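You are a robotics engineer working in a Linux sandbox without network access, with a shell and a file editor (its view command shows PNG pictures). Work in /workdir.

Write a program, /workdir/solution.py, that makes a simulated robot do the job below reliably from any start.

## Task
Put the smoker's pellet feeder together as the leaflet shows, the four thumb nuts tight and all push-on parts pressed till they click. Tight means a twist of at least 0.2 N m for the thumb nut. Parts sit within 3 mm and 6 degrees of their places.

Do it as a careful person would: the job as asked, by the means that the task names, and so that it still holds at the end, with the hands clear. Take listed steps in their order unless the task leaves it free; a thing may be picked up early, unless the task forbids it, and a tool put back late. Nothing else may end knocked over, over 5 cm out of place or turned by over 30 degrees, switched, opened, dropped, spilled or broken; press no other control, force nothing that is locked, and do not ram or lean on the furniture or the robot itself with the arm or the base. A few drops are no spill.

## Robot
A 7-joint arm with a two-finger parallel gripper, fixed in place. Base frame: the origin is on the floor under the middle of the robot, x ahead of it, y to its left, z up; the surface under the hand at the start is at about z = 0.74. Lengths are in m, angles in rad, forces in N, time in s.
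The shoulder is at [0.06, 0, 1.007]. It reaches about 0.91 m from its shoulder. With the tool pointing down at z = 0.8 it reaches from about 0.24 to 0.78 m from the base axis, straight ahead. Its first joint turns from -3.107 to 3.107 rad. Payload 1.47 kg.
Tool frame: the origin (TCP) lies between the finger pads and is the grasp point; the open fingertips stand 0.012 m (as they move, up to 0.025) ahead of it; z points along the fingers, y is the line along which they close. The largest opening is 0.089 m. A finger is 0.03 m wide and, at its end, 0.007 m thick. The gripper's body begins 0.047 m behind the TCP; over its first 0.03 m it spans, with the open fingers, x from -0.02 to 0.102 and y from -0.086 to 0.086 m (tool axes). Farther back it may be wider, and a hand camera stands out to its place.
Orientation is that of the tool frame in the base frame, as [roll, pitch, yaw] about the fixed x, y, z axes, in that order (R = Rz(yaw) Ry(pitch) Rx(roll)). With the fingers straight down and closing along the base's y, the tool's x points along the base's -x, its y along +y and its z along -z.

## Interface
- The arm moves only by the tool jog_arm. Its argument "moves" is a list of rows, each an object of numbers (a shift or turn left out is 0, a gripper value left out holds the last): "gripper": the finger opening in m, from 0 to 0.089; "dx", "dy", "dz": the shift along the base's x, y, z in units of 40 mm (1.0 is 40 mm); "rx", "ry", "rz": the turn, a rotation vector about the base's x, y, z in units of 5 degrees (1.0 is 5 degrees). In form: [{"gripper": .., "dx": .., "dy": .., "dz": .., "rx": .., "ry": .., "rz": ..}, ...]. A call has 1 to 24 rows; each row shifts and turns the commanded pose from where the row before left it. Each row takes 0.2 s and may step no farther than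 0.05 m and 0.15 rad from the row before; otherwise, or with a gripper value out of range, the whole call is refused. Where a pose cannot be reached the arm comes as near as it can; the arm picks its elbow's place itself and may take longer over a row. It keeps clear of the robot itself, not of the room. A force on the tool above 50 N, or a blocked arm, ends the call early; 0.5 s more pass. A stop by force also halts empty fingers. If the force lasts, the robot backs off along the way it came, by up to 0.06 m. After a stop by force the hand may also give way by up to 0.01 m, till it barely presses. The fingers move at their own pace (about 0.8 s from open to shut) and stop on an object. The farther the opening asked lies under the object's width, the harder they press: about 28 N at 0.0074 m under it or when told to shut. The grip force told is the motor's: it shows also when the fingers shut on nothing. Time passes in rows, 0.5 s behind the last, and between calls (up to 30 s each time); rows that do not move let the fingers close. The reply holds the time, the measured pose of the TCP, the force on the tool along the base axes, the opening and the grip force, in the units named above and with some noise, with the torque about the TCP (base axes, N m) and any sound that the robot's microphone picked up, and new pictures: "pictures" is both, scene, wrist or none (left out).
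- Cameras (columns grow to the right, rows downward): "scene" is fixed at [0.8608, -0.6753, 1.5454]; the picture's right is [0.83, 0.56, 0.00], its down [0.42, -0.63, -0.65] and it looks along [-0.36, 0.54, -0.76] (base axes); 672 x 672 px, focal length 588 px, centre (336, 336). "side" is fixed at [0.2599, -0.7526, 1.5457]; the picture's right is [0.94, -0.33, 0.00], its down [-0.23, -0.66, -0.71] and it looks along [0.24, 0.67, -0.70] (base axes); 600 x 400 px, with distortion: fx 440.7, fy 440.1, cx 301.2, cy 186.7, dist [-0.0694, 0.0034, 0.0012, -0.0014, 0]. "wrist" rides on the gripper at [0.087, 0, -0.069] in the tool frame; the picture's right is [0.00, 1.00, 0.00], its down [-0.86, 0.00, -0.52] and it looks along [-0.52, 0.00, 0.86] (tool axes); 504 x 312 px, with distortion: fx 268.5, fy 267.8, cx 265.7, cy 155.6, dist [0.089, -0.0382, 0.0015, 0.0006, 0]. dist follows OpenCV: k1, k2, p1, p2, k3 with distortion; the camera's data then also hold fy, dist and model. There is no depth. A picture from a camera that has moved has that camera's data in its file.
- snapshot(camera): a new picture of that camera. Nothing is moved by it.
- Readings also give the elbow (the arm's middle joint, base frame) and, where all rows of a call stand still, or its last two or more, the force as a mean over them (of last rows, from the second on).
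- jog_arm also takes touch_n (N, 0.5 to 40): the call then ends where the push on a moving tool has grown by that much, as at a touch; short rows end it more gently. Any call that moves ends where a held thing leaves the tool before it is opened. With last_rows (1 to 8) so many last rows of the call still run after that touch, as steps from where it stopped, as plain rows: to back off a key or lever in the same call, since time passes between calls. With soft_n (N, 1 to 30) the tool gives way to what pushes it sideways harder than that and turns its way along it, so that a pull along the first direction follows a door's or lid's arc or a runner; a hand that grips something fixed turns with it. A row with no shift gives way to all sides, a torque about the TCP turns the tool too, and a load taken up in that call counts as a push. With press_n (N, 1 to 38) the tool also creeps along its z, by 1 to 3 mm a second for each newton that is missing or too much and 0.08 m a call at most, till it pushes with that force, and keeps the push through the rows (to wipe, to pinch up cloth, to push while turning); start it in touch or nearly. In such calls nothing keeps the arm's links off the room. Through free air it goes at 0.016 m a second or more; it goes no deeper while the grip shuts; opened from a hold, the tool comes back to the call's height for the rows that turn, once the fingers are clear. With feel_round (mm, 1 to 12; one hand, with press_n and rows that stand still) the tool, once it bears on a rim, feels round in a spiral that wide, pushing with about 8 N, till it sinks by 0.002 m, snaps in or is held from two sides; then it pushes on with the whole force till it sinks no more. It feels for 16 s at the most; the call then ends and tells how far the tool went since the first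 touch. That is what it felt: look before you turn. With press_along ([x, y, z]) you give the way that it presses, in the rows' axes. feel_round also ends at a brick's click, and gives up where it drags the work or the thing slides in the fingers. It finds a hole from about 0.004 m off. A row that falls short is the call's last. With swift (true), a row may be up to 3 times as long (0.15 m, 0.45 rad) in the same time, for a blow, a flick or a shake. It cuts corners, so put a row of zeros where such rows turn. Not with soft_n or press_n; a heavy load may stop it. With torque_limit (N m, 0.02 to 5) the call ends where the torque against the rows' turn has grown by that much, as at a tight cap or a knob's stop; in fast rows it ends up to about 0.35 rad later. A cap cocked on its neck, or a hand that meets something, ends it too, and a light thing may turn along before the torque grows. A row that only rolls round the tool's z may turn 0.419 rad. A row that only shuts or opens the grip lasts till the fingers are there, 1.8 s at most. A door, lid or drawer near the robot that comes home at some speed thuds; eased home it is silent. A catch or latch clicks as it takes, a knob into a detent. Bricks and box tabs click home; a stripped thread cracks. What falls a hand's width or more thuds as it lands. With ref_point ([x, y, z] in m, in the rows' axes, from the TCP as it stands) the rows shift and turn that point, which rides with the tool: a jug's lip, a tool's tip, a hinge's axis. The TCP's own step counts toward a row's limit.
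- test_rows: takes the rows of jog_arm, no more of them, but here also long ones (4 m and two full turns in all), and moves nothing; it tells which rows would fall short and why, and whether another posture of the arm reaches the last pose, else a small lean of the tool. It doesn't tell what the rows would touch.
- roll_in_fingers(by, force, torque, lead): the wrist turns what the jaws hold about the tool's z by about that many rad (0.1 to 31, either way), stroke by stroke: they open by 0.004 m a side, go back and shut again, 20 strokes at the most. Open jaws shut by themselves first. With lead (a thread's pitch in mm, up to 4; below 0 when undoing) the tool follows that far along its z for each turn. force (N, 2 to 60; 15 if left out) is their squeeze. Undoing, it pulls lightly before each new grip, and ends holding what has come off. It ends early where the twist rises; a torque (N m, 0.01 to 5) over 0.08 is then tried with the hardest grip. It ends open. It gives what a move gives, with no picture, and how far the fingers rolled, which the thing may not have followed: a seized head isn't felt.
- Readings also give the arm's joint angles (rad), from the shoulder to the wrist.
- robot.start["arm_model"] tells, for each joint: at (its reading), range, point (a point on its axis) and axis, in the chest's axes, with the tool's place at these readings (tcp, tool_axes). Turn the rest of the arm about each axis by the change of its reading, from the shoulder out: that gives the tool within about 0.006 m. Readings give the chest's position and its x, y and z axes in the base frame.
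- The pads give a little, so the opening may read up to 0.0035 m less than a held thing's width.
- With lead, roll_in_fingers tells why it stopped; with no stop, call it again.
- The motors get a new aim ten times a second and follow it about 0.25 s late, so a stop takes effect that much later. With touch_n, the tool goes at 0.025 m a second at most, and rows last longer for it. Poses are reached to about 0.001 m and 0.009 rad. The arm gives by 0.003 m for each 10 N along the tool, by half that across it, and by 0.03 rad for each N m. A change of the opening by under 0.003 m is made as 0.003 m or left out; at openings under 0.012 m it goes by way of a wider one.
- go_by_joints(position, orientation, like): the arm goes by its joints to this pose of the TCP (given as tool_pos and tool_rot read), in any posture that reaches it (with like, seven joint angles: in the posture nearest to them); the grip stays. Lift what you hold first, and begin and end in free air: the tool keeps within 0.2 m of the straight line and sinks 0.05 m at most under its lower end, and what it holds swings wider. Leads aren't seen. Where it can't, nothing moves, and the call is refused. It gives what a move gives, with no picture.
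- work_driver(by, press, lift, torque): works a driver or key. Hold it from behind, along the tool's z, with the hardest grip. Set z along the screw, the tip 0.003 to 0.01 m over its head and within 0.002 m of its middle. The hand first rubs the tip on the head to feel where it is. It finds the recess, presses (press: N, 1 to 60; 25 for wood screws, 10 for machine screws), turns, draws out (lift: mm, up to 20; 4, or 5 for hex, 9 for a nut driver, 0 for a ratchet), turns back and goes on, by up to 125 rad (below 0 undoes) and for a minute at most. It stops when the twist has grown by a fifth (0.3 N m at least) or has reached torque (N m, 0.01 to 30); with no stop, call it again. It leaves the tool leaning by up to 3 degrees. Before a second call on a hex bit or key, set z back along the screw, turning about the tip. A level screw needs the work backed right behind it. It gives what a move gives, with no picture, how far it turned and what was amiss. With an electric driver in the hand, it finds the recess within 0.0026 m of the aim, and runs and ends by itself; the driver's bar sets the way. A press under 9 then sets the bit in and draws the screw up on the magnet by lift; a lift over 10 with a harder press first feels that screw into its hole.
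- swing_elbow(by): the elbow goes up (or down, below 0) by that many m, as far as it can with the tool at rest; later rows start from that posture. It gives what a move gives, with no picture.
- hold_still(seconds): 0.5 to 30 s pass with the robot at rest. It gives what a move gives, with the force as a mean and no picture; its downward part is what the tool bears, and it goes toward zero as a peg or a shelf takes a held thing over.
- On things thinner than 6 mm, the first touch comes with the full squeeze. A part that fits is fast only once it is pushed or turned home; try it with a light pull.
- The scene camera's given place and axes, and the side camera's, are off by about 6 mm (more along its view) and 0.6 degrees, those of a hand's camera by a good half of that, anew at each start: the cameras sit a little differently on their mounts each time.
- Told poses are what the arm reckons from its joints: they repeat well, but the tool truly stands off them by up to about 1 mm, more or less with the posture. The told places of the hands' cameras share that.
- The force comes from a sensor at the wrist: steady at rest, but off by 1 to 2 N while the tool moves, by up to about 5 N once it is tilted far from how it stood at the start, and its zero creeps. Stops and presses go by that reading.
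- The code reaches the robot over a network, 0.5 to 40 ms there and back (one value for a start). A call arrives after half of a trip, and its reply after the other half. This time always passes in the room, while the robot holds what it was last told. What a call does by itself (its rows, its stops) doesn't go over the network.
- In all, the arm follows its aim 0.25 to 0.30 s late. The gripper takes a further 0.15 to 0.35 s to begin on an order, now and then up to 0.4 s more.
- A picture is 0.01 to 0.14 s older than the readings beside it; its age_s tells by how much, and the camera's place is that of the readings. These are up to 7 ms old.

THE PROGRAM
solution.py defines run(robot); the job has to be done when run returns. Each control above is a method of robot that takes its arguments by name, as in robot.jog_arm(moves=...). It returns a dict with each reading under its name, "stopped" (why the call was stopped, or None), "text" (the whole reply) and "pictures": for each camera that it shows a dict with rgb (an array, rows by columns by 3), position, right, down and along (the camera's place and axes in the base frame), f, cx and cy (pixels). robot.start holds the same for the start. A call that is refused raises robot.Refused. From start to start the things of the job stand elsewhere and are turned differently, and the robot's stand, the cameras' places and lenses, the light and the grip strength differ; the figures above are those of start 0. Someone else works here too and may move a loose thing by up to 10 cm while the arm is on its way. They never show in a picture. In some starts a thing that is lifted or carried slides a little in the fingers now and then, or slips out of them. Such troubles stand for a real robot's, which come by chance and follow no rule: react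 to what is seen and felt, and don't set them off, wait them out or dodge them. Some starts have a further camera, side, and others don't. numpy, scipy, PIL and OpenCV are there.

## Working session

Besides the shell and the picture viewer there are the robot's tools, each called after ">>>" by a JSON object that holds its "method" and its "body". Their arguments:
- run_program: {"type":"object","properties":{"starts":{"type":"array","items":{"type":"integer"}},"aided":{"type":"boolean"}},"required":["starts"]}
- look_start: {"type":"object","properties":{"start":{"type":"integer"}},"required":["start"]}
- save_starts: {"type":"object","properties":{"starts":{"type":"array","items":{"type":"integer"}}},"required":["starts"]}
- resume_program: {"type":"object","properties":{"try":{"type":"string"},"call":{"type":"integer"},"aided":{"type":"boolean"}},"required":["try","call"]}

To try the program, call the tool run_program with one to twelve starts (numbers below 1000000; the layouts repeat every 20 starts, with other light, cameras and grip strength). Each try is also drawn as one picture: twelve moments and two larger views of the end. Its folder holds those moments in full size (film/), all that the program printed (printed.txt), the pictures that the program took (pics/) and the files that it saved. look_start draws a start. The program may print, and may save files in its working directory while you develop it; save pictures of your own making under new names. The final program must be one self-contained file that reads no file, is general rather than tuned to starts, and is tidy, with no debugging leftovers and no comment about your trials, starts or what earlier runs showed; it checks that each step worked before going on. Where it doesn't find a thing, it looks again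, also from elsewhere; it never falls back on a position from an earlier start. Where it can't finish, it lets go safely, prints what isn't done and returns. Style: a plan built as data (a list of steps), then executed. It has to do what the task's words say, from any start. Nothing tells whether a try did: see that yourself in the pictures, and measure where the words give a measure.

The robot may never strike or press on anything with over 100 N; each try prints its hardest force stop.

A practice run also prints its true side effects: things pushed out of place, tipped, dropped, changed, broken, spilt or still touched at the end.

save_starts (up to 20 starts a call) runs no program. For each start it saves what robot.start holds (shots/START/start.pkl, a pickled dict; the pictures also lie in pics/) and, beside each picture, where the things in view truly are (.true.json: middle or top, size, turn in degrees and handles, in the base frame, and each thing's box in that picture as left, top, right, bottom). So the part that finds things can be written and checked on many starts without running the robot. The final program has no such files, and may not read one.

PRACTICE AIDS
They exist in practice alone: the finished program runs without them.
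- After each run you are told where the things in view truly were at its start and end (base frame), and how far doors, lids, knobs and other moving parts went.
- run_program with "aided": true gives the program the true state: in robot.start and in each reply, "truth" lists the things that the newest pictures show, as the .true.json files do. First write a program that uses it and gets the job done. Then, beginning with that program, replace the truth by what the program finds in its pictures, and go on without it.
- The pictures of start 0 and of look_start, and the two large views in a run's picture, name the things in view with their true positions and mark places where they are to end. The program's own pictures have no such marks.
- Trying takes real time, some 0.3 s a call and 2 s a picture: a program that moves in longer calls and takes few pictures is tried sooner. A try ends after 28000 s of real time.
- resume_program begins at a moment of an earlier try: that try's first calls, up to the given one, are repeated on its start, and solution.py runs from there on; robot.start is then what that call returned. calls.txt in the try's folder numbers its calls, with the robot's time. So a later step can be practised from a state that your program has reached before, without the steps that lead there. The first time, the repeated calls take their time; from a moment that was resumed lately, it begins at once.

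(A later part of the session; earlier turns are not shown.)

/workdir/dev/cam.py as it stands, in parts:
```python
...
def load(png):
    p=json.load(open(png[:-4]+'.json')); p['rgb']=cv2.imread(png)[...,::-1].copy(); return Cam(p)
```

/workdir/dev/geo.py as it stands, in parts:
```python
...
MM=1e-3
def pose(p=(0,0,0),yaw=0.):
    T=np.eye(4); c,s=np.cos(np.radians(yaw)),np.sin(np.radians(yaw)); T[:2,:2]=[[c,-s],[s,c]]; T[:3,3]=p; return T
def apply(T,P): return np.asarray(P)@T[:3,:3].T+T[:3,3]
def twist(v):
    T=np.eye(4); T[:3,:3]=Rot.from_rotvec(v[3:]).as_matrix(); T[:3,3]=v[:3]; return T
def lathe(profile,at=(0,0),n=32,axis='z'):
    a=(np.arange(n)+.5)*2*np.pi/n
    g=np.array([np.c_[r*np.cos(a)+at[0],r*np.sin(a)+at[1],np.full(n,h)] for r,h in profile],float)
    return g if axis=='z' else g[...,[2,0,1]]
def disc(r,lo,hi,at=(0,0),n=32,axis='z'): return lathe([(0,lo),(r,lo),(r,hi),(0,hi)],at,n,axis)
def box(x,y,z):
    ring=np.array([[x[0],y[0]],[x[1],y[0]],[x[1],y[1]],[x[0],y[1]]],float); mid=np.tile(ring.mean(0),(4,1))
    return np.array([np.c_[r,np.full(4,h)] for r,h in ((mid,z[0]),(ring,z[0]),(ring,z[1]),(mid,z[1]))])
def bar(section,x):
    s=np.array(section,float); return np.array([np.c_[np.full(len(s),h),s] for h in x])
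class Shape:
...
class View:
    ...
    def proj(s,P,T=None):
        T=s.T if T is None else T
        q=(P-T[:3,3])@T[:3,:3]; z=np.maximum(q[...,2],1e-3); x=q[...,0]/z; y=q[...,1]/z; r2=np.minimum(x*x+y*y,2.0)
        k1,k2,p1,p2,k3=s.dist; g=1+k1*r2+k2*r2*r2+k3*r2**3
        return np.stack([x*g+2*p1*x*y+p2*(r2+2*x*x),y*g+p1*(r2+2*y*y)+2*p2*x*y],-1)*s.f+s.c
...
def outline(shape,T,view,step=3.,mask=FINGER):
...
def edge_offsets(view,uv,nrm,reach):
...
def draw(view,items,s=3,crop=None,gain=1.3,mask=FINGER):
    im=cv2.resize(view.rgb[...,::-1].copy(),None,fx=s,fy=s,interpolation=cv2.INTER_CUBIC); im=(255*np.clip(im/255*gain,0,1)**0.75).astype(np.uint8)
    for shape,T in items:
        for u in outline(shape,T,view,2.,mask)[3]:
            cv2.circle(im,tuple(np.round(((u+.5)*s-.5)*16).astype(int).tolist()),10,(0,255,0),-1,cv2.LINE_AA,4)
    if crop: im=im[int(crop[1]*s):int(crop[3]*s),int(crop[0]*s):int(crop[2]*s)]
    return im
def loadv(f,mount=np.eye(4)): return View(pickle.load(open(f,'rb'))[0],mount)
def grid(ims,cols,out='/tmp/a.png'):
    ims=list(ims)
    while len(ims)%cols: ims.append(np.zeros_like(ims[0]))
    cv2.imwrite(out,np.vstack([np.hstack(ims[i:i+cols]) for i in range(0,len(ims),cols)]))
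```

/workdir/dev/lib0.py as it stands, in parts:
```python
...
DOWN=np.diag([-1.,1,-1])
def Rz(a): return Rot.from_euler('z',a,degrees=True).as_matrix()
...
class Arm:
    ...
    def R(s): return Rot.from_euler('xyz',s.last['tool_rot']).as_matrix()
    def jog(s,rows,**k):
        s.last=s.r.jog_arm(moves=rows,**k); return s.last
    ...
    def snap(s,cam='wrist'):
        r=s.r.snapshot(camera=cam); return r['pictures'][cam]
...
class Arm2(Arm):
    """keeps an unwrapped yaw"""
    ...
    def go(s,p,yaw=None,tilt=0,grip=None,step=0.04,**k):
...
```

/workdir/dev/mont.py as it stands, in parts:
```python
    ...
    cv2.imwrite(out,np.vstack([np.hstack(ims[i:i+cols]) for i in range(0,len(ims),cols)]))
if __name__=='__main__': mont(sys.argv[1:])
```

```bash
cd /workdir/dev; cat > bundle.py <<'EOF'
from geo import *
def bundle(build,par,free,views,T0,mount,fit_mount=True,reaches=(5,4,3,2,2,1.5,1.5),fit_pose=(0,1,5),per_view=False,verbose=True,step=3):
    """build(par)->solids"""
    par=dict(par); T=T0.copy(); mount=mount.copy(); pv=np.zeros((len(views),3))
    for reach in reaches:
        sh=Shape(build(par)); dV=[]
        for k in free:
            q=dict(par); q[k]+=.01; dV.append((np.vstack([g.reshape(-1,3) for g in build(q)])*MM-sh.V)/.01)
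        Js=[];rs=[];ws=[];vi=[]
        for iv,v in enumerate(views):
            v.T=pose(pv[iv])@v.told@mount
            e,fr,P,uv,n=outline(sh,T,v,step)
            if len(e)<3: continue
            off,st=edge_offsets(v,uv,n,reach); cols=[]
            for d in dV:
                dP=d[sh.E[e,0]]*(1-fr[:,None])+d[sh.E[e,1]]*fr[:,None]
                cols.append((v.proj(apply(T,P+dP*.01))-uv)/.01)
            for k in fit_pose:
                z=np.zeros(6); z[k]=1e-6; cols.append((v.proj(apply(T@twist(z),P))-uv)/1e-3)
            if fit_mount:
                for k in range(6):
                    z=np.zeros(6); z[k]=1e-6; cols.append((v.proj(apply(T,P),v.T@twist(z))-uv)/1e-3)
            if per_view:
                for jv in range(len(views)):
                    for k in range(3):
                        z=np.zeros(3); z[k]=1e-6
                        cols.append((v.proj(apply(T,P),pose(z)@v.T)-uv)/1e-3 if jv==iv else np.zeros_like(uv))
            Js.append(np.einsum('kij,ij->ik',np.array(cols),n)); rs.append(off); ws.append(np.clip((st-4)/16,0,1)); vi.append(np.full(len(e),iv))
        J=np.vstack(Js); r=np.concatenate(rs); w0=np.concatenate(ws); vi=np.concatenate(vi); x=np.zeros(J.shape[1])
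        lam=np.full(J.shape[1],0.5); x0=np.zeros(J.shape[1])
        if per_view: lam[-3*len(views):]=20; x0[-3*len(views):]=-pv.ravel()*1e3
        for it in range(6):
            w=w0/(1+((r-J@x)/(reach*(1 if it==0 else .25)))**2)
            H=J.T@(J*w[:,None])+np.diag(lam); x=np.linalg.solve(H,J.T@(w*r)+lam*x0)
        i=0
        for k in free: par[k]+=x[i]; i+=1
        z=np.zeros(6); z[list(fit_pose)]=x[i:i+len(fit_pose)]*1e-3; i+=len(fit_pose); T=T@twist(z)
        if fit_mount: mount=mount@twist(x[i:i+6]*1e-3); i+=6
        if per_view: pv+=x[i:].reshape(-1,3)*1e-3
        res=np.abs(r-J@x)[w0>.5]
    if verbose:
        print('med res %.3f in.5 %.2f n %d'%(np.median(res),np.mean(res<.5),len(res)))
        sd=np.sqrt(np.diag(np.linalg.inv(H)))
        print(' '.join('%s=%.2f%s'%(k,par[k],'?' if sd[i]>.35 else '') for i,k in enumerate(free)))
        print('pose',(T[:3,3]*1e3).round(2),Rot.from_matrix(T[:3,:3]).as_euler('xyz',degrees=True).round(2))
        if fit_mount: print('mount',(mount[:3,3]*1e3).round(2),np.degrees(Rot.from_matrix(mount[:3,:3]).as_rotvec()).round(3))
    for iv,v in enumerate(views): v.T=pose(pv[iv])@v.told@mount
    return par,T,mount,pv
EOF
cat > fitbase.py <<'EOF'
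from bundle import *
import glob
def base(p):
    S=[box((-p['L'],p['L']),(-p['W'],p['W']),(0,p['H'])),
       lathe([(p['ri'],p['H']),(p['ri'],p['rh']),(p['ro'],p['rh']),(p['ro'],p['H'])],(p['rx'],0)),
       lathe([(p['si'],p['H']),(p['si'],p['sh']),(p['so'],p['sh']),(p['so'],p['H'])],(p['sx'],p['sy']),20),
       box((p['lx0'],p['lx1']),(p['ly0'],p['ly1']),(p['H']-.2,p['H']+.1)),
       box((p['bx0'],p['bx1']),(-p['bw'],p['bw']),(p['H'],p['bz']))]
    for s in (-1,1):
        S+=[disc(p['mr'],p['H'],p['mh'],(p['mx'],s*p['my']),12),disc(p['cr'],p['fz'],p['ch'],(p['cx'],s*p['cy']),12),disc(p['pr'],p['bh'],p['ph'],(p['px'],s*p['py']),12),
            box((p['fx0'],p['fx1']),(s*p['fy0'],s*p['fy1']),(p['fz']-p['ft'],p['fz'])),
            box((p['bx0'],p['bx1']),(s*p['bi'],s*p['bw']),(p['bz'],p['bh']))]
    S.append(bar([(-21,66),(-18,56),(-10,48),(0,46),(10,48),(18,56),(21,66)],(-96,41))[:,:,:])
    return S
par=dict(L=168,W=70,H=8.5,ri=31,ro=34,rh=15,rx=-129,si=5.5,so=11,sh=45,sx=-152,sy=52,lx0=-52,lx1=47,ly0=-67,ly1=-51,bx0=41,bx1=58.5,bw=20.3,bz=62,bh=68,bi=6,mr=3.5,mh=25,mx=127,my=57,cr=3.5,ch=82,cx=-60,cy=35.5,pr=2.3,ph=82,px=49.6,py=13.3,fx0=-80,fx1=41,fy0=18,fy1=46.5,fz=68,ft=2)
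if __name__=='__main__':
    fs=sorted(glob.glob('../runs/005_start0/base*.pkl')); views=[loadv(f) for f in fs]
    T=pose([.570,0,.74],-90); m=np.eye(4)
    b=lambda p:base(p)[:-1]
    _,T,m,_=bundle(b,par,[],views,T,m,reaches=(8,6,4,3))
    par,T,m,_=bundle(b,par,list(par),views,T,m)
    par,T,m,pv=bundle(b,par,list(par),views,T,m,per_view=True,reaches=(3,2,2,1.5,1.5))
    for f,x in zip(fs,pv): print(f.split('/')[-1],(x*1e3).round(2))
    pickle.dump((par,T,m),open('base0.pkl','wb'))
    sh=Shape(b(par))
    grid([draw(views[fs.index('../runs/005_start0/'+k+'.pkl')],[(sh,T)],2.2,(80,0,430,280)) for k in ('baseA_270_0','baseA_180_0','baseC_180_0','baseC_30_30')],2)
EOF
time python3 fitbase.py
```

```text
med res 0.920 in.5 0.30 n 25076

pose [ 5.6992e+02 -6.5000e-01  7.4000e+02] [  0.     0.   -90.08]
mount [-0.53 -1.3   0.69] [0.039 0.189 0.066]
med res 0.401 in.5 0.59 n 25036
L=170.16 W=71.99 H=9.13 ri=31.84 ro=32.75 rh=13.31 rx=-128.93 si=5.46 so=11.07 sh=43.26 sx=-152.73 sy=54.14 lx0=-53.14 lx1=39.95 ly0=-68.32 ly1=-51.91 bx0=43.03 bx1=60.84 bw=20.03 bz=67.06 bh=67.81 bi=5.67 mr=2.61 mh=25.79 mx=128.24 my=58.33 cr=2.50 ch=83.84 cx=-58.84 cy=36.19 pr=1.86 ph=85.06 px=51.91 py=13.58 fx0=-78.31 fx1=42.82 fy0=19.08 fy1=47.12 fz=68.22 ft=0.06
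pose [ 5.701e+02 -1.500e-01  7.400e+02] [  0.     0.   -90.01]
mount [-0.21 -1.34 -3.55] [-0.095  0.136 -0.003]
med res 0.234 in.5 0.76 n 30111
L=170.10 W=71.92 H=8.04 ri=31.78 ro=31.79 rh=13.17 rx=-128.15 si=5.28 so=11.16 sh=41.96 sx=-152.79 sy=54.25 lx0=-53.80 lx1=40.06 ly0=-68.18 ly1=-51.80 bx0=43.05 bx1=60.77 bw=20.01 bz=66.16 bh=66.42 bi=5.81 mr=2.81 mh=24.31 mx=128.39 my=58.38 cr=2.71 ch=82.17 cx=-58.75 cy=36.01 pr=1.97 ph=83.98 px=51.89 py=13.53 fx0=-78.45 fx1=42.82 fy0=19.04 fy1=47.13 fz=67.06 ft=0.00
pose [ 5.7003e+02 -1.8000e-01  7.4000e+02] [  0.     0.   -90.05]
mount [-0.28 -1.64 -2.65] [-0.005  0.133  0.033]
baseA_180_0.pkl [0.4  0.02 0.25]
baseA_270_0.pkl [ 0.02 -0.92 -0.09]
baseA_30_0.pkl [ 0.12  0.17 -0.36]
baseA_30_30.pkl [-0.38 -0.04 -0.55]
baseA_340_0.pkl [ 0.39 -0.53  0.56]
baseA_90_-25.pkl [-0.11  0.26 -0.42]
baseA_90_0.pkl [-0.03 -0.89 -0.38]
baseB_180_0.pkl [0.42 0.7  0.15]
baseB_270_0.pkl [0.59 0.39 0.56]
baseB_30_0.pkl [ 0.23  0.32 -0.28]
baseB_30_30.pkl [-0.17 -0.19 -0.41]
baseB_340_0.pkl [-0.16  0.7  -0.01]
baseB_90_-25.pkl [-0.23  0.69 -0.21]
baseB_90_0.pkl [-0.34  0.32 -0.33]
baseC_180_0.pkl [0.21 0.01 0.39]
baseC_270_0.pkl [-0.03 -0.33  0.09]
baseC_30_0.pkl [-0.37  0.11 -0.27]
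baseC_30_30.pkl [-0.51 -0.18 -0.07]
baseC_340_0.pkl [0.24 0.23 0.44]
baseC_90_-25.pkl [ 0.19 -0.05 -0.57]
baseC_90_0.pkl [-0.08  0.16 -0.17]
baseD_180_0.pkl [-0.16  0.51  0.17]
baseD_270_0.pkl [-0.28 -0.34 -0.03]
baseD_30_0.pkl [ 0.24  0.04 -0.55]
baseD_340_0.pkl [-0.26 -0.36  0.13]
baseD_90_0.pkl [ 0.14 -0.45  0.07]
baseall_180_0.pkl [0.22 0.12 0.6 ]
baseall_270_0.pkl [ 0.06 -0.29  0.18]
baseall_345_0.pkl [-0.24 -0.27  0.  ]
baseall_90_0.pkl [-0.13  0.09 -0.06]
real	0m18.868s
user	0m33.506s
sys	0m2.412s
```

View /tmp/a.png

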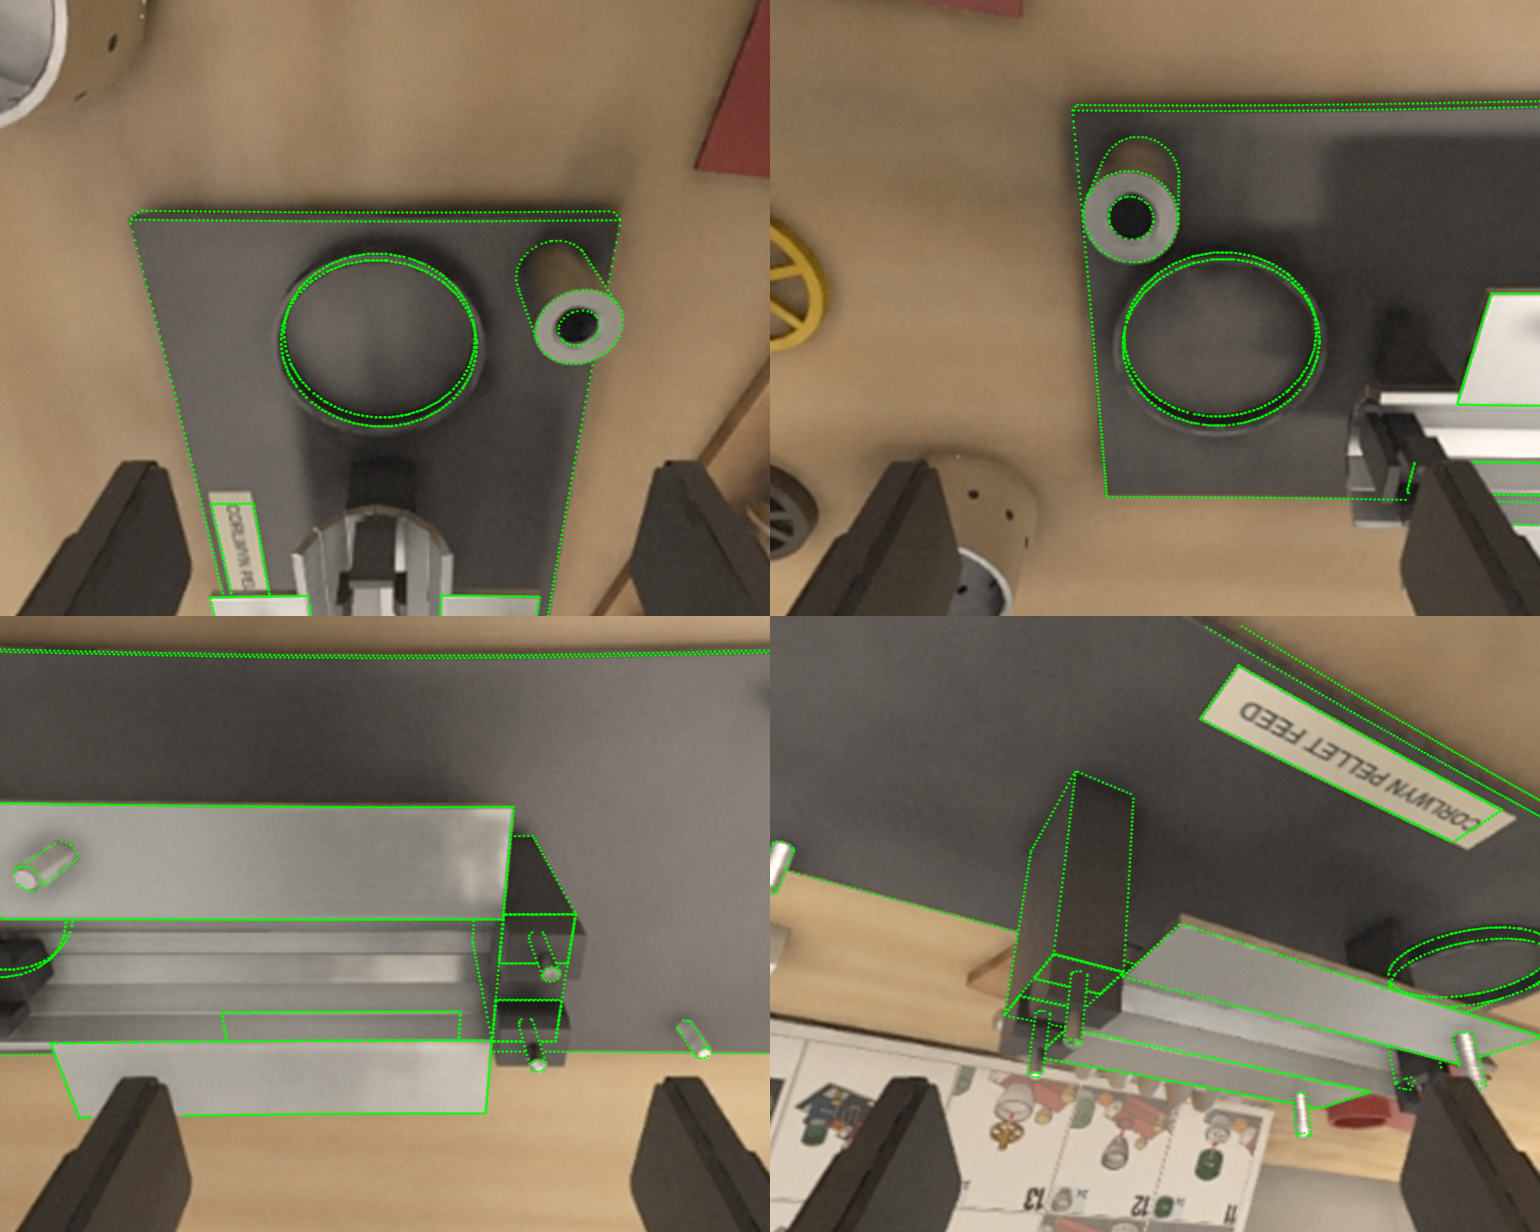

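```bash
cd /workdir; cat dev/lib0.py > solution.py; cat >> solution.py <<'EOF'
def run(robot):
    a=Arm2(robot)
    def pr(t): print(t,a.last['t'],a.last['tool_pos'],np.degrees(Rot.from_matrix(a.R@(Rz(a.yaw)@DOWN).T).as_rotvec()).round(2),a.last['ft_force'],a.last['gripper_width'])
    def hold(): a.last=robot.hold_still(seconds=0.5); pr(' hold')
    a.go([0.5,-0.1,1.0],90); pr('go'); hold(); hold()
    a.go([0.5,0.1,1.0],90); pr('go'); hold(); hold()
    a.go([0.57,0.1,0.9],90); pr('go'); a.jog([{}]); pr('zero'); a.jog([{}]); pr('zero'); hold()
    for k in range(3):
        a.go([0.57,0.1,0.9],90); pr('corr')
    hold()
    for k in range(4):
        a.jog([{'dx':0.01}]); pr('+0.4mm')
    for k in range(4):
        a.jog([{'dx':-0.01}]); pr('-0.4mm')
    for k in range(3):
        a.jog([{'dy':0.05}]); pr('+2mm')
    a.jog([{'dy':-1}]*4+[{}]*2); pr('-160 with zeros'); hold()
    a.jog([{'dy':1}]*4); pr('+160'); a.jog([{'dy':-1}]*4); pr('-160'); hold()
    a.jog([{'dz':-0.05}]*5,touch_n=3); pr('touch -10'); hold()
    a.jog([{'rz':4.7}]*4); a.yaw+=94; pr('roll'); hold()
    a.jog([{'gripper':0.03}]); pr('grip'); print(a.last['text'])
    for w in (0.03,0.015,0.0):
        a.jog([{'gripper':w}]); pr('grip'); pickle.dump((a.snap(),),open(f'w{w}.pkl','wb'))
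EOF
```

```text
(no output)
```

>>> {"method": "run_program", "body": {"starts": [0], "aided": true}}

```text
start 0: the program ran to its end; ended at 42 s after 41 calls; force stops 0; side effects: none; picture: runs/007_start0/film.png
truly, at the start (base frame, m): fire pot middle [0.485, 0.23, 0.761], turned -118.0 degrees; burn grate middle [0.488, 0.314, 0.769], turned -87.0 degrees; auger middle [0.707, 0.037, 0.769], turned -105.0 degrees; trough cover middle [0.716, 0.232, 0.759], turned -97.0 degrees; feed throat middle [0.568, 0.418, 0.766], turned -64.0 degrees; finger guard middle [0.589, 0.28, 0.757], turned -79.0 degrees; gear motor middle [0.7, -0.241, 0.803], turned -94.0 degrees; igniter middle [0.559, -0.394, 0.779], turned -94.0 degrees; bearing cap middle [0.717, -0.141, 0.749], turned -103.0 degrees; coupling clip middle [0.374, -0.221, 0.75], turned -127.0 degrees; cooling fan middle [0.541, -0.253, 0.75], turned -89.0 degrees; fan cowl middle [0.75, -0.387, 0.756], turned -104.0 degrees; thumb nut middle [0.436, -0.355, 0.771], turned -94.0 degrees; thumb nut middle [0.432, -0.415, 0.771], turned -94.0 degrees; thumb nut middle [0.496, -0.359, 0.771], turned -94.0 degrees; thumb nut middle [0.492, -0.419, 0.771], turned -94.0 degrees
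truly, at the end (base frame, m): fire pot middle [0.485, 0.23, 0.761], turned -118.0 degrees; burn grate middle [0.488, 0.314, 0.769], turned -87.0 degrees; auger middle [0.707, 0.037, 0.769], turned -105.0 degrees; trough cover middle [0.716, 0.232, 0.759], turned -97.0 degrees; feed throat middle [0.568, 0.418, 0.766], turned -64.0 degrees; finger guard middle [0.589, 0.28, 0.757], turned -79.0 degrees; gear motor middle [0.7, -0.241, 0.803], turned -94.0 degrees; igniter middle [0.559, -0.394, 0.779], turned -94.0 degrees; bearing cap middle [0.717, -0.141, 0.749], turned -103.0 degrees; coupling clip middle [0.374, -0.221, 0.75], turned -127.0 degrees; cooling fan middle [0.541, -0.253, 0.75], turned -89.0 degrees; fan cowl middle [0.75, -0.387, 0.756], turned -104.0 degrees; thumb nut middle [0.436, -0.355, 0.771], turned -94.0 degrees; thumb nut middle [0.432, -0.415, 0.771], turned -94.0 degrees; thumb nut middle [0.496, -0.359, 0.771], turned -94.0 degrees; thumb nut middle [0.492, -0.419, 0.771], turned -94.0 degrees
2, 0.3, 0.2] 0.0888
 hold 16.6 [0.5702, 0.1003, 0.8998] [-0.11  0.09 -0.18] [-0.2, 0.3, 0.0] 0.0888
+0.4mm 17.4 [0.5706, 0.0995, 0.8998] [ 0.    0.09 -0.18] [0.0, 0.0, 0.5] 0.0888
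+0.4mm 18.3 [0.5706, 0.0997, 0.8998] [-0.11  0.09 -0.18] [-0.3, 0.2, 0.4] 0.0888
+0.4mm 19.1 [0.5716, 0.1002, 0.8998] [ 0.    0.09 -0.18] [-0.5, -0.1, 0.3] 0.0888
+0.4mm 19.9 [0.5719, 0.0996, 0.8998] [-0.11  0.09 -0.18] [-0.3, -0.1, 0.2] 0.0888
-0.4mm 20.7 [0.5716, 0.1003, 0.8998] [ 0.    0.09 -0.18] [-0.5, 0.3, 0.4] 0.0888
-0.4mm 21.5 [0.5705, 0.0997, 0.8997] [-0.11  0.09 -0.18] [-0.5, 0.1, 0.3] 0.0888
-0.4mm 22.3 [0.5706, 0.0997, 0.8997] [-0.11  0.09 -0.18] [-0.3, 0.2, 0.4] 0.0888
-0.4mm 23.1 [0.5706, 0.0997, 0.8997] [-0.11  0.09 -0.18] [-0.1, 0.1, 0.2] 0.0888
+2mm 23.9 [0.5703, 0.1019, 0.8998] [-0.11  0.09 -0.18] [-0.1, 0.1, 0.1] 0.0888
+2mm 24.7 [0.5708, 0.1034, 0.8997] [-0.11  0.09 -0.18] [-0.1, 0.1, -0.1] 0.0888
+2mm 25.5 [0.5705, 0.1057, 0.8996] [-0.11  0.09 -0.18] [-0.4, 0.2, 0.4] 0.0888
-160 with zeros 27.3 [0.5704, -0.0544, 0.8998] [ 0.    0.09 -0.18] [0.0, 0.1, 0.6] 0.0888
 hold 28.3 [0.5704, -0.0543, 0.8998] [-0.11  0.09 -0.18] [-0.2, -0.2, 0.3] 0.0888
+160 29.7 [0.5707, 0.1046, 0.8997] [-0.17  0.09 -0.41] [-0.5, -0.6, -0.3] 0.0888
-160 31.1 [0.5705, -0.054, 0.9001] [-0.06  0.09 -0.13] [-0.4, 0.1, -0.3] 0.0888
 hold 32.2 [0.5703, -0.0545, 0.8999] [-0.11  0.09 -0.18] [-0.4, 0.3, 0.0] 0.0888
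touch -10 33.8 [0.5702, -0.0538, 0.8903] [-0.11  0.09 -0.18] [-0.1, 0.1, 0.1] 0.0888
 hold 34.8 [0.5704, -0.0538, 0.8898] [-0.11  0.09 -0.18] [-0.1, -0.1, 0.2] 0.0888
roll 36.2 [0.5705, -0.0544, 0.8907] [0.02 0.   0.24] [0.0, 0.1, 0.3] 0.0888
 hold 37.3 [0.5704, -0.0542, 0.8905] [ 0.08  0.12 -0.22] [0.0, 0.3, 0.0] 0.0888
grip 39.1 [0.5704, -0.0542, 0.8905] [ 0.08  0.12 -0.22] [-0.2, 0.4, 0.0] 0.0304
t: 39.1
tool_pos: [0.5704, -0.0542, 0.8905]
tool_rot: [-3.14, 0.002, 0.066]
ft_force: [-0.2, 0.4, 0.0]
mean force: [-0.08, 0.13, 0.08]
wrist_torque: [-0.06, -0.03, 0.0]
gripper_width: 0.0304
grip_force: 0.1
joint angles: [-1.038, 0.408, 1.03, 1.97, -0.417, 0.993, 0.122]
elbow: [0.1701, -0.0988, 1.2651]
joints allow a turn about the tool's z of: [3.142, -3.491]
chest position: [0.0, 0.0, 1.007]
chest axes: [[1.0, 0.0, 0.0], [0.0, 1.0, 0.0], [0.0, 0.0, 1.0]]
grip 39.9 [0.5704, -0.0542, 0.8905] [ 0.08  0.12 -0.22] [0.0, 0.3, 0.2] 0.0304
grip 41.1 [0.5704, -0.0542, 0.8905] [ 0.08  0.12 -0.22] [0.0, 0.3, 0.2] 0.0152
grip 42.4 [0.5704, -0.0542, 0.8905] [ 0.08  0.12 -0.22] [-0.3, 0.2, 0.2] 0.0
```

```bash
cd /workdir; cat runs/007_start0/printed.txt | head -36
```

```text
go 3.0 [0.4994, -0.0999, 1.0013] [-0.06 -0.09  0.1 ] [-0.2, 0.1, 0.3] 0.0888
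 hold 4.1 [0.4992, -0.1001, 1.001] [-0.   -0.09 -0.13] [-0.6, 0.2, 0.0] 0.0888
 hold 5.1 [0.4992, -0.1001, 1.001] [-0.   -0.09 -0.13] [-0.7, 0.1, 0.1] 0.0888
go 6.9 [0.4995, 0.1001, 0.9994] [-0.11 -0.09 -0.13] [-0.1, 0.4, 0.2] 0.0888
 hold 8.0 [0.5, 0.0996, 0.9991] [-0.   -0.09 -0.13] [-0.4, 0.3, 0.2] 0.0888
 hold 9.0 [0.4999, 0.0996, 0.9991] [-0.   -0.09 -0.13] [-0.3, 0.0, 0.3] 0.0888
go 10.6 [0.5704, 0.1004, 0.8994] [-0.    0.15  0.27] [-0.3, 0.3, 0.5] 0.0888
zero 11.4 [0.5702, 0.1002, 0.8996] [-0.    0.09  0.27] [-0.3, 0.0, 0.3] 0.0888
zero 12.2 [0.5702, 0.1002, 0.8996] [-0.    0.09  0.27] [-0.4, 0.1, 0.2] 0.0888
 hold 13.2 [0.5702, 0.1002, 0.8996] [-0.    0.09  0.27] [-0.1, 0.1, 0.2] 0.0888
corr 14.0 [0.5703, 0.1003, 0.9008] [-0.11  0.09 -0.18] [0.0, 0.1, 0.2] 0.0888
corr 14.8 [0.5694, 0.0998, 0.8997] [-0.    0.09  0.33] [-0.2, -0.2, 0.1] 0.0888
corr 15.6 [0.5702, 0.1003, 0.8997] [-0.11  0.09 -0.18] [-0.2, 0.3, 0.2] 0.0888
 hold 16.6 [0.5702, 0.1003, 0.8998] [-0.11  0.09 -0.18] [-0.2, 0.3, 0.0] 0.0888
+0.4mm 17.4 [0.5706, 0.0995, 0.8998] [ 0.    0.09 -0.18] [0.0, 0.0, 0.5] 0.0888
+0.4mm 18.3 [0.5706, 0.0997, 0.8998] [-0.11  0.09 -0.18] [-0.3, 0.2, 0.4] 0.0888
+0.4mm 19.1 [0.5716, 0.1002, 0.8998] [ 0.    0.09 -0.18] [-0.5, -0.1, 0.3] 0.0888
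+0.4mm 19.9 [0.5719, 0.0996, 0.8998] [-0.11  0.09 -0.18] [-0.3, -0.1, 0.2] 0.0888
-0.4mm 20.7 [0.5716, 0.1003, 0.8998] [ 0.    0.09 -0.18] [-0.5, 0.3, 0.4] 0.0888
-0.4mm 21.5 [0.5705, 0.0997, 0.8997] [-0.11  0.09 -0.18] [-0.5, 0.1, 0.3] 0.0888
-0.4mm 22.3 [0.5706, 0.0997, 0.8997] [-0.11  0.09 -0.18] [-0.3, 0.2, 0.4] 0.0888
-0.4mm 23.1 [0.5706, 0.0997, 0.8997] [-0.11  0.09 -0.18] [-0.1, 0.1, 0.2] 0.0888
+2mm 23.9 [0.5703, 0.1019, 0.8998] [-0.11  0.09 -0.18] [-0.1, 0.1, 0.1] 0.0888
+2mm 24.7 [0.5708, 0.1034, 0.8997] [-0.11  0.09 -0.18] [-0.1, 0.1, -0.1] 0.0888
+2mm 25.5 [0.5705, 0.1057, 0.8996] [-0.11  0.09 -0.18] [-0.4, 0.2, 0.4] 0.0888
-160 with zeros 27.3 [0.5704, -0.0544, 0.8998] [ 0.    0.09 -0.18] [0.0, 0.1, 0.6] 0.0888
 hold 28.3 [0.5704, -0.0543, 0.8998] [-0.11  0.09 -0.18] [-0.2, -0.2, 0.3] 0.0888
+160 29.7 [0.5707, 0.1046, 0.8997] [-0.17  0.09 -0.41] [-0.5, -0.6, -0.3] 0.0888
-160 31.1 [0.5705, -0.054, 0.9001] [-0.06  0.09 -0.13] [-0.4, 0.1, -0.3] 0.0888
 hold 32.2 [0.5703, -0.0545, 0.8999] [-0.11  0.09 -0.18] [-0.4, 0.3, 0.0] 0.0888
touch -10 33.8 [0.5702, -0.0538, 0.8903] [-0.11  0.09 -0.18] [-0.1, 0.1, 0.1] 0.0888
 hold 34.8 [0.5704, -0.0538, 0.8898] [-0.11  0.09 -0.18] [-0.1, -0.1, 0.2] 0.0888
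roll 36.2 [0.5705, -0.0544, 0.8907] [0.02 0.   0.24] [0.0, 0.1, 0.3] 0.0888
 hold 37.3 [0.5704, -0.0542, 0.8905] [ 0.08  0.12 -0.22] [0.0, 0.3, 0.0] 0.0888
grip 39.1 [0.5704, -0.0542, 0.8905] [ 0.08  0.12 -0.22] [-0.2, 0.4, 0.0] 0.0304
t: 39.1
```

```bash
cd /workdir; cat > dev/lib1.py <<'EOF'
import numpy as np, cv2, pickle
from scipy.spatial.transform import Rotation as Rot
DOWN=np.diag([-1.,1,-1])
SH=np.array([.06,0,1.007])
CAMP=np.array([0.087,0,-0.069]); CAMZ=np.array([-0.518,0,0.8554])
def Rz(a): return Rot.from_euler('z',a,degrees=True).as_matrix()
def Ry(a): return Rot.from_euler('y',a,degrees=True).as_matrix()
def tool(p,yaw,tilt=0):
    T=np.eye(4); T[:3,:3]=Rz(yaw)@Ry(-tilt)@DOWN; T[:3,3]=p; return T
def stretch(T):
    z=T[:3,2]; v=T[:3,3]-.247*z-SH; a=v@z
    return np.hypot(a,np.linalg.norm(v-a*z)-.076)
def azim(p): return np.degrees(np.arctan2(p[1],p[0]-.06))
def split(T):
    M=T[:3,:3]@DOWN; yaw=np.degrees(np.arctan2(M[1,0]-M[0,1],M[0,0]+M[1,1]))
    return yaw,Rot.from_matrix(Rz(-yaw)@M).as_rotvec()
def view(C,yaw,tilt=0,dist=.168):
    T=tool((0,0,0),yaw,tilt); T[:3,3]=np.array(C)-T[:3,:3]@(dist*CAMZ+CAMP); return T
class Arm:
    def __init__(s,robot):
        s.r=robot; s.last=robot.start; s.aim=s.T; s.opening=None
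    @property
    def T(s):
        T=np.eye(4); T[:3,:3]=Rot.from_euler('xyz',s.last['tool_rot']).as_matrix(); T[:3,3]=s.last['tool_pos']; return T
    @property
    def pos(s): return np.array(s.last['tool_pos'])
    def jog(s,rows,**k):
        s.last=s.r.jog_arm(moves=rows,**k); return s.last
    def rows(s,A,B,step):
        ya,ta=split(A); yb,tb=split(B)
        want=azim(A[:3,3])+180-np.degrees(s.last['joint angles'][6]); ya+=360*np.round((want-ya)/360)
        want=azim(B[:3,3])+180; yb+=360*np.round((want-yb)/360)
        d=B[:3,3]-A[:3,3]
        n=int(max(1,np.ceil(np.linalg.norm(d)/step),np.ceil((abs(yb-ya)+np.degrees(np.linalg.norm(tb-ta)))/8)))
        R=[Rz(ya+(yb-ya)*f)@Rot.from_rotvec(ta+(tb-ta)*f).as_matrix() for f in np.linspace(0,1,n+1)]
        return [dict(zip(['dx','dy','dz','rx','ry','rz'],np.r_[d/n/.04,np.degrees(Rot.from_matrix(b@a.T).as_rotvec())/5].tolist())) for a,b in zip(R,R[1:])]
    def go(s,T,step=.04,settle=0,grip=None,**k):
        rows=s.rows(s.aim,T,step)+[{} for _ in range(settle)]
        if grip is not None: rows[0]['gripper']=grip
        for i in range(0,len(rows),24):
            s.jog(rows[i:i+24],**k)
            if s.last['stopped']: break
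        s.aim=T.copy(); e=np.linalg.norm(s.pos-T[:3,3])
        if s.last['stopped'] or e>.002:
            if not k: print('SHORT',T[:3,3],e,s.last['stopped'],s.last['text'][-400:])
            s.aim=s.T
        return s.last
    def up(s,z=.95):
        T=s.aim.copy(); T[2,3]=max(T[2,3],z); return T
    def travel(s,T,z=.95,**k):
        def top(T):
            T=T.copy(); T[2,3]=max(T[2,3],z)
            while stretch(T)>.635: T[:2,3]-=.005*(T[:2,3]-SH[:2])/np.linalg.norm(T[:2,3]-SH[:2])
            return T
        s.go(top(s.aim)); s.go(top(T)); return s.go(T,**k)
    def grip(s,w): return s.jog([{'gripper':w}])
    def snap(s,tag=None,cam='wrist'):
        r=s.r.snapshot(camera=cam); p=r['pictures'][cam]
        if tag: pickle.dump((p,{k:v for k,v in s.last.items() if k not in('pictures','truth','text')},r.get('truth')),open(tag+'.pkl','wb'))
        return p
EOF
cat dev/lib1.py > solution.py; cat >> solution.py <<'EOF'
def run(robot):
    a=Arm(robot)
    def shot(tag,C,yaw,tilt=0,dist=0.168,direct=False):
        T=view(C,yaw,tilt,dist)
        if stretch(T)>.64: print('skip',tag,yaw,tilt); return
        (a.go if direct else a.travel)(T,settle=3); a.snap(f'{tag}_{yaw}_{tilt}')
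    a.go(tool([.5,-.2,1.0],90),settle=2)
    for yaw in (90,180,270,345): shot('baseall',[0.57,0.0,0.76],yaw,0,0.33,True)
    for yaw in (340,270,180,90,30):
        for tag,C in (('baseA',[0.58,0.13,0.77]),('baseB',[0.57,0.07,0.80]),('baseC',[0.57,-0.04,0.80]),('baseD',[0.57,-0.12,0.77])):
            shot(tag,C,yaw,0,0.17,True)
    for tag,C in (('baseA',[0.58,0.1,0.80]),('baseC',[0.565,-0.04,0.80])): shot(tag,C,30,25,0.17,True)
    for tag,C in (('baseA',[0.58,0.1,0.80]),('baseC',[0.565,-0.04,0.80])): shot(tag,C,90,-25,0.15,True)
    T={t['name']:t['centre'] for t in robot.start['truth']}
    P=[('pot','fire pot',.16),('grate','burn grate',.16),('throat','feed throat',.16),('guard','finger guard',.15),('cover','trough cover',.17),('auger','auger',.17),('ign','igniter',.16),('nut','thumb nut',.16),('fan','cooling fan',.14),('clip','coupling clip',.14)]
    for yaw,tilt,rev in ((90,0,0),(180,-10,1),(270,0,0),(60,25,1)):
        for tag,name,d in (P[::-1] if rev else P): shot(tag,T[name],yaw,tilt,d)
    for yaw,tilt in ((10,10),(60,20),(90,0),(160,-15),(270,0),(300,20)): shot('motor',T['gear motor'],yaw,tilt,.23)
    for yaw,tilt in ((270,0),(290,15),(170,-15),(20,0)): shot('cap',T['bearing cap'],yaw,tilt,.2 if yaw>200 else .26)
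    for yaw,tilt in ((0,20),(20,25),(140,-30),(170,-35),(300,25)): shot('cowl',T['fan cowl'],yaw,tilt,.26 if yaw<100 or yaw>200 else .2)
    for yaw in (34,124,214):
        a.travel(tool([.62,-.4,1.15],yaw),z=1.0,settle=2); a.snap(f'hand{yaw}','scene')
        a.grip(.03); a.snap(f'handc{yaw}','scene'); a.grip(.089)
EOF
```

```text
(no output)
```

>>> {"method": "run_program", "body": {"starts": [0], "aided": true}}

```text
start 0: the program ran to its end; ended at 383 s after 298 calls; force stops 0; side effects: none; picture: runs/008_start0/film.png
truly, at the start (base frame, m): fire pot middle [0.485, 0.23, 0.761], turned -118.0 degrees; burn grate middle [0.488, 0.314, 0.769], turned -87.0 degrees; auger middle [0.707, 0.037, 0.769], turned -105.0 degrees; trough cover middle [0.716, 0.232, 0.759], turned -97.0 degrees; feed throat middle [0.568, 0.418, 0.766], turned -64.0 degrees; finger guard middle [0.589, 0.28, 0.757], turned -79.0 degrees; gear motor middle [0.7, -0.241, 0.803], turned -94.0 degrees; igniter middle [0.559, -0.394, 0.779], turned -94.0 degrees; bearing cap middle [0.717, -0.141, 0.749], turned -103.0 degrees; coupling clip middle [0.374, -0.221, 0.75], turned -127.0 degrees; cooling fan middle [0.541, -0.253, 0.75], turned -89.0 degrees; fan cowl middle [0.75, -0.387, 0.756], turned -104.0 degrees; thumb nut middle [0.436, -0.355, 0.771], turned -94.0 degrees; thumb nut middle [0.432, -0.415, 0.771], turned -94.0 degrees; thumb nut middle [0.496, -0.359, 0.771], turned -94.0 degrees; thumb nut middle [0.492, -0.419, 0.771], turned -94.0 degrees
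truly, at the end (base frame, m): fire pot middle [0.485, 0.23, 0.761], turned -118.0 degrees; burn grate middle [0.488, 0.314, 0.769], turned -87.0 degrees; auger middle [0.707, 0.037, 0.769], turned -105.0 degrees; trough cover middle [0.716, 0.232, 0.759], turned -97.0 degrees; feed throat middle [0.568, 0.418, 0.766], turned -64.0 degrees; finger guard middle [0.589, 0.28, 0.757], turned -79.0 degrees; gear motor middle [0.7, -0.241, 0.803], turned -94.0 degrees; igniter middle [0.559, -0.394, 0.779], turned -94.0 degrees; bearing cap middle [0.717, -0.141, 0.749], turned -103.0 degrees; coupling clip middle [0.332, -0.297, 0.75], turned -125.0 degrees; cooling fan middle [0.541, -0.253, 0.75], turned -89.0 degrees; fan cowl middle [0.75, -0.387, 0.756], turned -104.0 degrees; thumb nut middle [0.436, -0.355, 0.771], turned -94.0 degrees; thumb nut middle [0.432, -0.415, 0.771], turned -94.0 degrees; thumb nut middle [0.496, -0.359, 0.771], turned -94.0 degrees; thumb nut middle [0.492, -0.419, 0.771], turned -94.0 degrees
7, 1.602, 1.712]
elbow: [0.2821, -0.183, 1.0831]
joints allow a turn about the tool's z of: [1.396, -4.887]
chest position: [0.0, 0.0, 1.007]
chest axes: [[1.0, 0.0, 0.0], [0.0, 1.0, 0.0], [0.0, 0.0, 1.0]]
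SHORT [ 0.69597796 -0.29343108  0.95      ] 0.1098936146890552 None _width: 0.0888
grip_force: 0.0
joint angles: [-0.754, 1.072, 0.284, 0.478, 0.01, 1.648, 1.403]
elbow: [0.2749, -0.1818, 1.1028]
out of reach, approached as far as the arm can: row 1 (row 1: the arm is stretched; short by 0.003 m and 0.105 rad)
joints allow a turn about the tool's z of: [1.745, -4.538]
chest position: [0.0, 0.0, 1.007]
chest axes: [[1.0, 0.0, 0.0], [0.0, 1.0, 0.0], [0.0, 0.0, 1.0]]
SHORT [ 0.69597796 -0.29343108  0.8748808 ] 0.13104810697685157 None r_width: 0.0888
grip_force: 0.1
joint angles: [-0.744, 1.103, 0.286, 0.421, 0.003, 1.682, 1.354]
elbow: [0.279, -0.1809, 1.094]
out of reach, approached as far as the arm can: row 1 (row 1: the arm is stretched; short by 0.003 m and 0.105 rad)
joints allow a turn about the tool's z of: [1.745, -4.538]
chest position: [0.0, 0.0, 1.007]
chest axes: [[1.0, 0.0, 0.0], [0.0, 1.0, 0.0], [0.0, 0.0, 1.0]]
SHORT [ 0.62 -0.4   1.15] 0.09291286240343694 None er_width: 0.0888
grip_force: 0.1
joint angles: [-0.639, 0.792, 0.112, 0.325, -0.093, 2.025, 1.951]
elbow: [0.2599, -0.142, 1.176]
out of reach, approached as far as the arm can: row 1 (row 1: the arm is stretched; short by 0.017 m and 0.0 rad)
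joints allow a turn about the tool's z of: [1.047, -5.061]
chest position: [0.0, 0.0, 1.007]
chest axes: [[1.0, 0.0, 0.0], [0.0, 1.0, 0.0], [0.0, 0.0, 1.0]]
SHORT [ 0.62 -0.4   1.15] 0.0929568717201693 None 
grip_force: 0.1
joint angles: [-0.695, 0.759, 0.318, 0.396, -0.243, 2.0, 0.415]
elbow: [0.253, -0.1401, 1.1852]
out of reach, approached as far as the arm can: row 1 (row 1: the arm is stretched; short by 0.017 m and 0.0 rad)
joints allow a turn about the tool's z of: [2.618, -3.491]
chest position: [0.0001, 0.0, 1.007]
chest axes: [[1.0, 0.0, -0.0001], [0.0, 1.0, 0.0001], [0.0001, -0.0001, 1.0]]
SHORT [ 0.62 -0.4   1.15] 0.09439051859164675 None er_width: 0.0888
grip_force: 0.1
joint angles: [-0.724, 0.803, 0.553, 0.332, -0.44, 2.046, -1.126]
elbow: [0.2598, -0.139, 1.1779]
out of reach, approached as far as the arm can: row 1 (row 1: the arm is stretched; short by 0.017 m and 0.0 rad)
joints allow a turn about the tool's z of: [4.189, -1.92]
chest position: [0.0, 0.0, 1.007]
chest axes: [[1.0, 0.0, 0.0], [0.0, 1.0, 0.0], [0.0, 0.0, 1.0]]
```

```bash
cd /workdir/dev; grep -E "^(SHORT|skip)" ../runs/008_start0/printed.txt | cut -c1-60; cat > fitbase.py <<'EOF'
from bundle import *
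import glob
def base(p):
    S=[box((-p['L'],p['L']),(-p['W'],p['W']),(0,p['H'])),
       lathe([(p['ri'],p['H']),(p['ri'],p['rh']),(p['ro'],p['rh']),(p['ro'],p['H'])],(p['rx'],0)),
       lathe([(p['si'],p['H']),(p['si'],p['sh']),(p['so'],p['sh']),(p['so'],p['H'])],(p['sx'],p['sy']),20),
       box((p['lx0'],p['lx1']),(p['ly0'],p['ly1']),(p['H']-.2,p['H']+.1)),
       box((p['bx0'],p['bx1']),(-p['bi'],p['bi']),(p['H'],p['bz']))]
    for s in (-1,1):
        S+=[disc(p['mr'],p['H'],p['mh'],(p['mx'],s*p['my']),12),disc(p['cr'],p['fz'],p['ch'],(p['cx'],s*p['cy']),12),disc(p['pr'],p['bh'],p['ph'],(p['px'],s*p['py']),12),
            box((p['fx0'],p['fx1']),(s*p['fy0'],s*p['fy1']),(p['fz']-p['ft'],p['fz'])),
            box((p['bx0'],p['bx1']),(s*p['bi'],s*p['bw']),(p['H'],p['bh'])),
            box((p['kx0'],p['kx1']),(s*p['ky0'],s*p['ky1']),(60,p['kz']))]
    S.append(bar([(-20.5,66),(-19.5,59),(-13,50),(-4,47),(4,47),(13,50),(19.5,59),(20.5,66),(0,55)],(p['tx'],43)))
    return S
par=dict(L=170,W=72,H=8,ri=31,ro=34,rh=15,rx=-128,si=5.5,so=11,sh=42,sx=-153,sy=54,lx0=-60,lx1=40,ly0=-68,ly1=-52,bx0=43,bx1=61,bw=20,bz=67,bh=74,bi=6,mr=3,mh=24,mx=128,my=58,cr=3,ch=82,cx=-59,cy=36,pr=2,ph=84,px=52,py=13.5,fx0=-78,fx1=43,fy0=19,fy1=47,fz=67,ft=2,kx0=-90,kx1=-81,ky0=6,ky1=9,kz=74,tx=-96)
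if __name__=='__main__':
    fs=sorted(glob.glob('../runs/008_start0/base*.pkl')); views=[loadv(f) for f in fs]
    T=pose([.570,0,.74],-90); m=twist(np.array([-.28e-3,-1.64e-3,-2.65e-3,0,.0023,0]))
    b=base
    _,T,m,_=bundle(b,par,[],views,T,m,reaches=(4,3))
    par,T,m,_=bundle(b,par,list(par),views,T,m,reaches=(3,3,2,2,1.5))
    par,T,m,pv=bundle(b,par,list(par),views,T,m,per_view=True,reaches=(2,2,1.5,1.5))
    print((pv*1e3).std(0),np.abs(pv*1e3).max(0))
    pickle.dump((par,T,m),open('base0.pkl','wb'))
    sh=Shape(b(par))
    grid([draw(views[fs.index('../runs/008_start0/'+k+'.pkl')],[(sh,T)],2.6,(110,20,410,250)) for k in ('baseA_270_0','baseA_90_-25','baseC_180_0','baseA_30_25')],2)
EOF
python3 fitbase.py; python3 - <<'EOF'
from geo import *
ims=[]
for k in ('hand34','hand124','hand214','handc34','handc124','handc214'):
    p,st,_=pickle.load(open(f'../runs/008_start0/{k}.pkl','rb')); v=View(p)
    T=np.eye(4); T[:3,:3]=Rot.from_euler('xyz',st['tool_rot']).as_matrix(); T[:3,3]=st['tool_pos']
    im=draw(v,[(Shape([box((-20,102),(-86,86),(-77,-47)),box((-15,15),(-51,51),(-20,12))]),T)],1,mask=None)
    c=v.proj(apply(T,[0,0,-.08])).astype(int); print(c)
    ims.append(im[0:500,0:500])
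grid(ims,3,'/tmp/b.png')
EOF
```

```text
SHORT [0.58     0.12894  0.846418] 0.0020390988205577563 Non
SHORT [0.69477405 0.037      0.95      ] 0.00232431552433867
SHORT [0.70377405 0.232      0.95      ] 0.00220747682857188
SHORT [0.70377405 0.232      0.95      ] 0.00230503857557498
SHORT [0.55215813 0.418      0.95      ] 0.00217076848385765
SHORT [0.47215813 0.314      0.95      ] 0.00205740041132374
SHORT [ 0.36983646 -0.22821146  0.95      ] 0.00253598771460
skip motor 90 0
SHORT [ 0.6527282 -0.387      0.95     ] 0.00212308287675204
SHORT [ 0.72191376 -0.36343285  0.95      ] 0.08459959752368
SHORT [ 0.72191376 -0.36343285  0.85270387] 0.12699812945643
SHORT [ 0.70573017 -0.37919404  0.95      ] 0.06532458877336
SHORT [ 0.70573017 -0.37919404  0.84914041] 0.11848062748329
SHORT [ 0.69597796 -0.29343108  0.95      ] 0.10989361468905
SHORT [ 0.69597796 -0.29343108  0.8748808 ] 0.13104810697685
SHORT [ 0.62 -0.4   1.15] 0.09291286240343694 None er_width:
SHORT [ 0.62 -0.4   1.15] 0.0929568717201693 None 
SHORT [ 0.62 -0.4   1.15] 0.09439051859164675 None er_width:
med res 0.449 in.5 0.54 n 26200

pose [5.701e+02 1.600e-01 7.400e+02] [  0.     0.   -90.04]
mount [-0.29 -1.71 -2.43] [0.008 0.101 0.006]
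med res 0.282 in.5 0.74 n 28585
L=169.53 W=71.64 H=9.46 ri=30.55 ro=33.83 rh=16.19 rx=-128.07 si=5.13 so=11.11 sh=43.48 sx=-152.05 sy=53.97 lx0=-60.25 lx1=40.03 ly0=-68.00 ly1=-51.67 bx0=43.00 bx1=60.72 bw=19.89 bz=67.41 bh=77.96 bi=5.57 mr=2.75 mh=25.56 mx=127.86 my=58.10 cr=2.90 ch=83.56 cx=-58.27 cy=35.93 pr=1.92 ph=84.94 px=51.83 py=13.52 fx0=-78.10 fx1=42.79 fy0=18.98 fy1=46.93 fz=68.24 ft=0.01 kx0=-89.73 kx1=-80.20 ky0=5.87 ky1=8.87 kz=76.53 tx=-95.05
pose [5.7009e+02 2.2000e-01 7.4000e+02] [  0.     0.   -90.02]
mount [-0.28 -1.06 -3.  ] [-0.007  0.101  0.025]
med res 0.197 in.5 0.81 n 27968
L=169.47 W=71.60 H=9.45 ri=30.42 ro=33.99 rh=16.34 rx=-128.03 si=5.04 so=11.11 sh=43.25 sx=-152.06 sy=54.01 lx0=-60.15 lx1=40.09 ly0=-67.94 ly1=-51.63 bx0=42.98 bx1=60.71 bw=19.88 bz=67.33 bh=77.87 bi=5.64 mr=2.84 mh=25.32 mx=127.93 my=58.01 cr=2.91 ch=83.45 cx=-58.18 cy=35.97 pr=1.90 ph=84.97 px=51.87 py=13.50 fx0=-78.07 fx1=42.86 fy0=18.97 fy1=46.92 fz=68.14 ft=0.00 kx0=-89.68 kx1=-80.19 ky0=5.87 ky1=9.04 kz=76.60 tx=-94.99
pose [5.7009e+02 2.2000e-01 7.4000e+02] [  0.     0.   -90.02]
mount [-0.38 -1.06 -2.88] [0.01  0.118 0.024]
[0.13369173 0.13435351 0.20771104] [0.27423186 0.27352309 0.56338807]
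[248 188]
[249 188]
[248 185]
[248 188]
[249 187]
[249 186]
```

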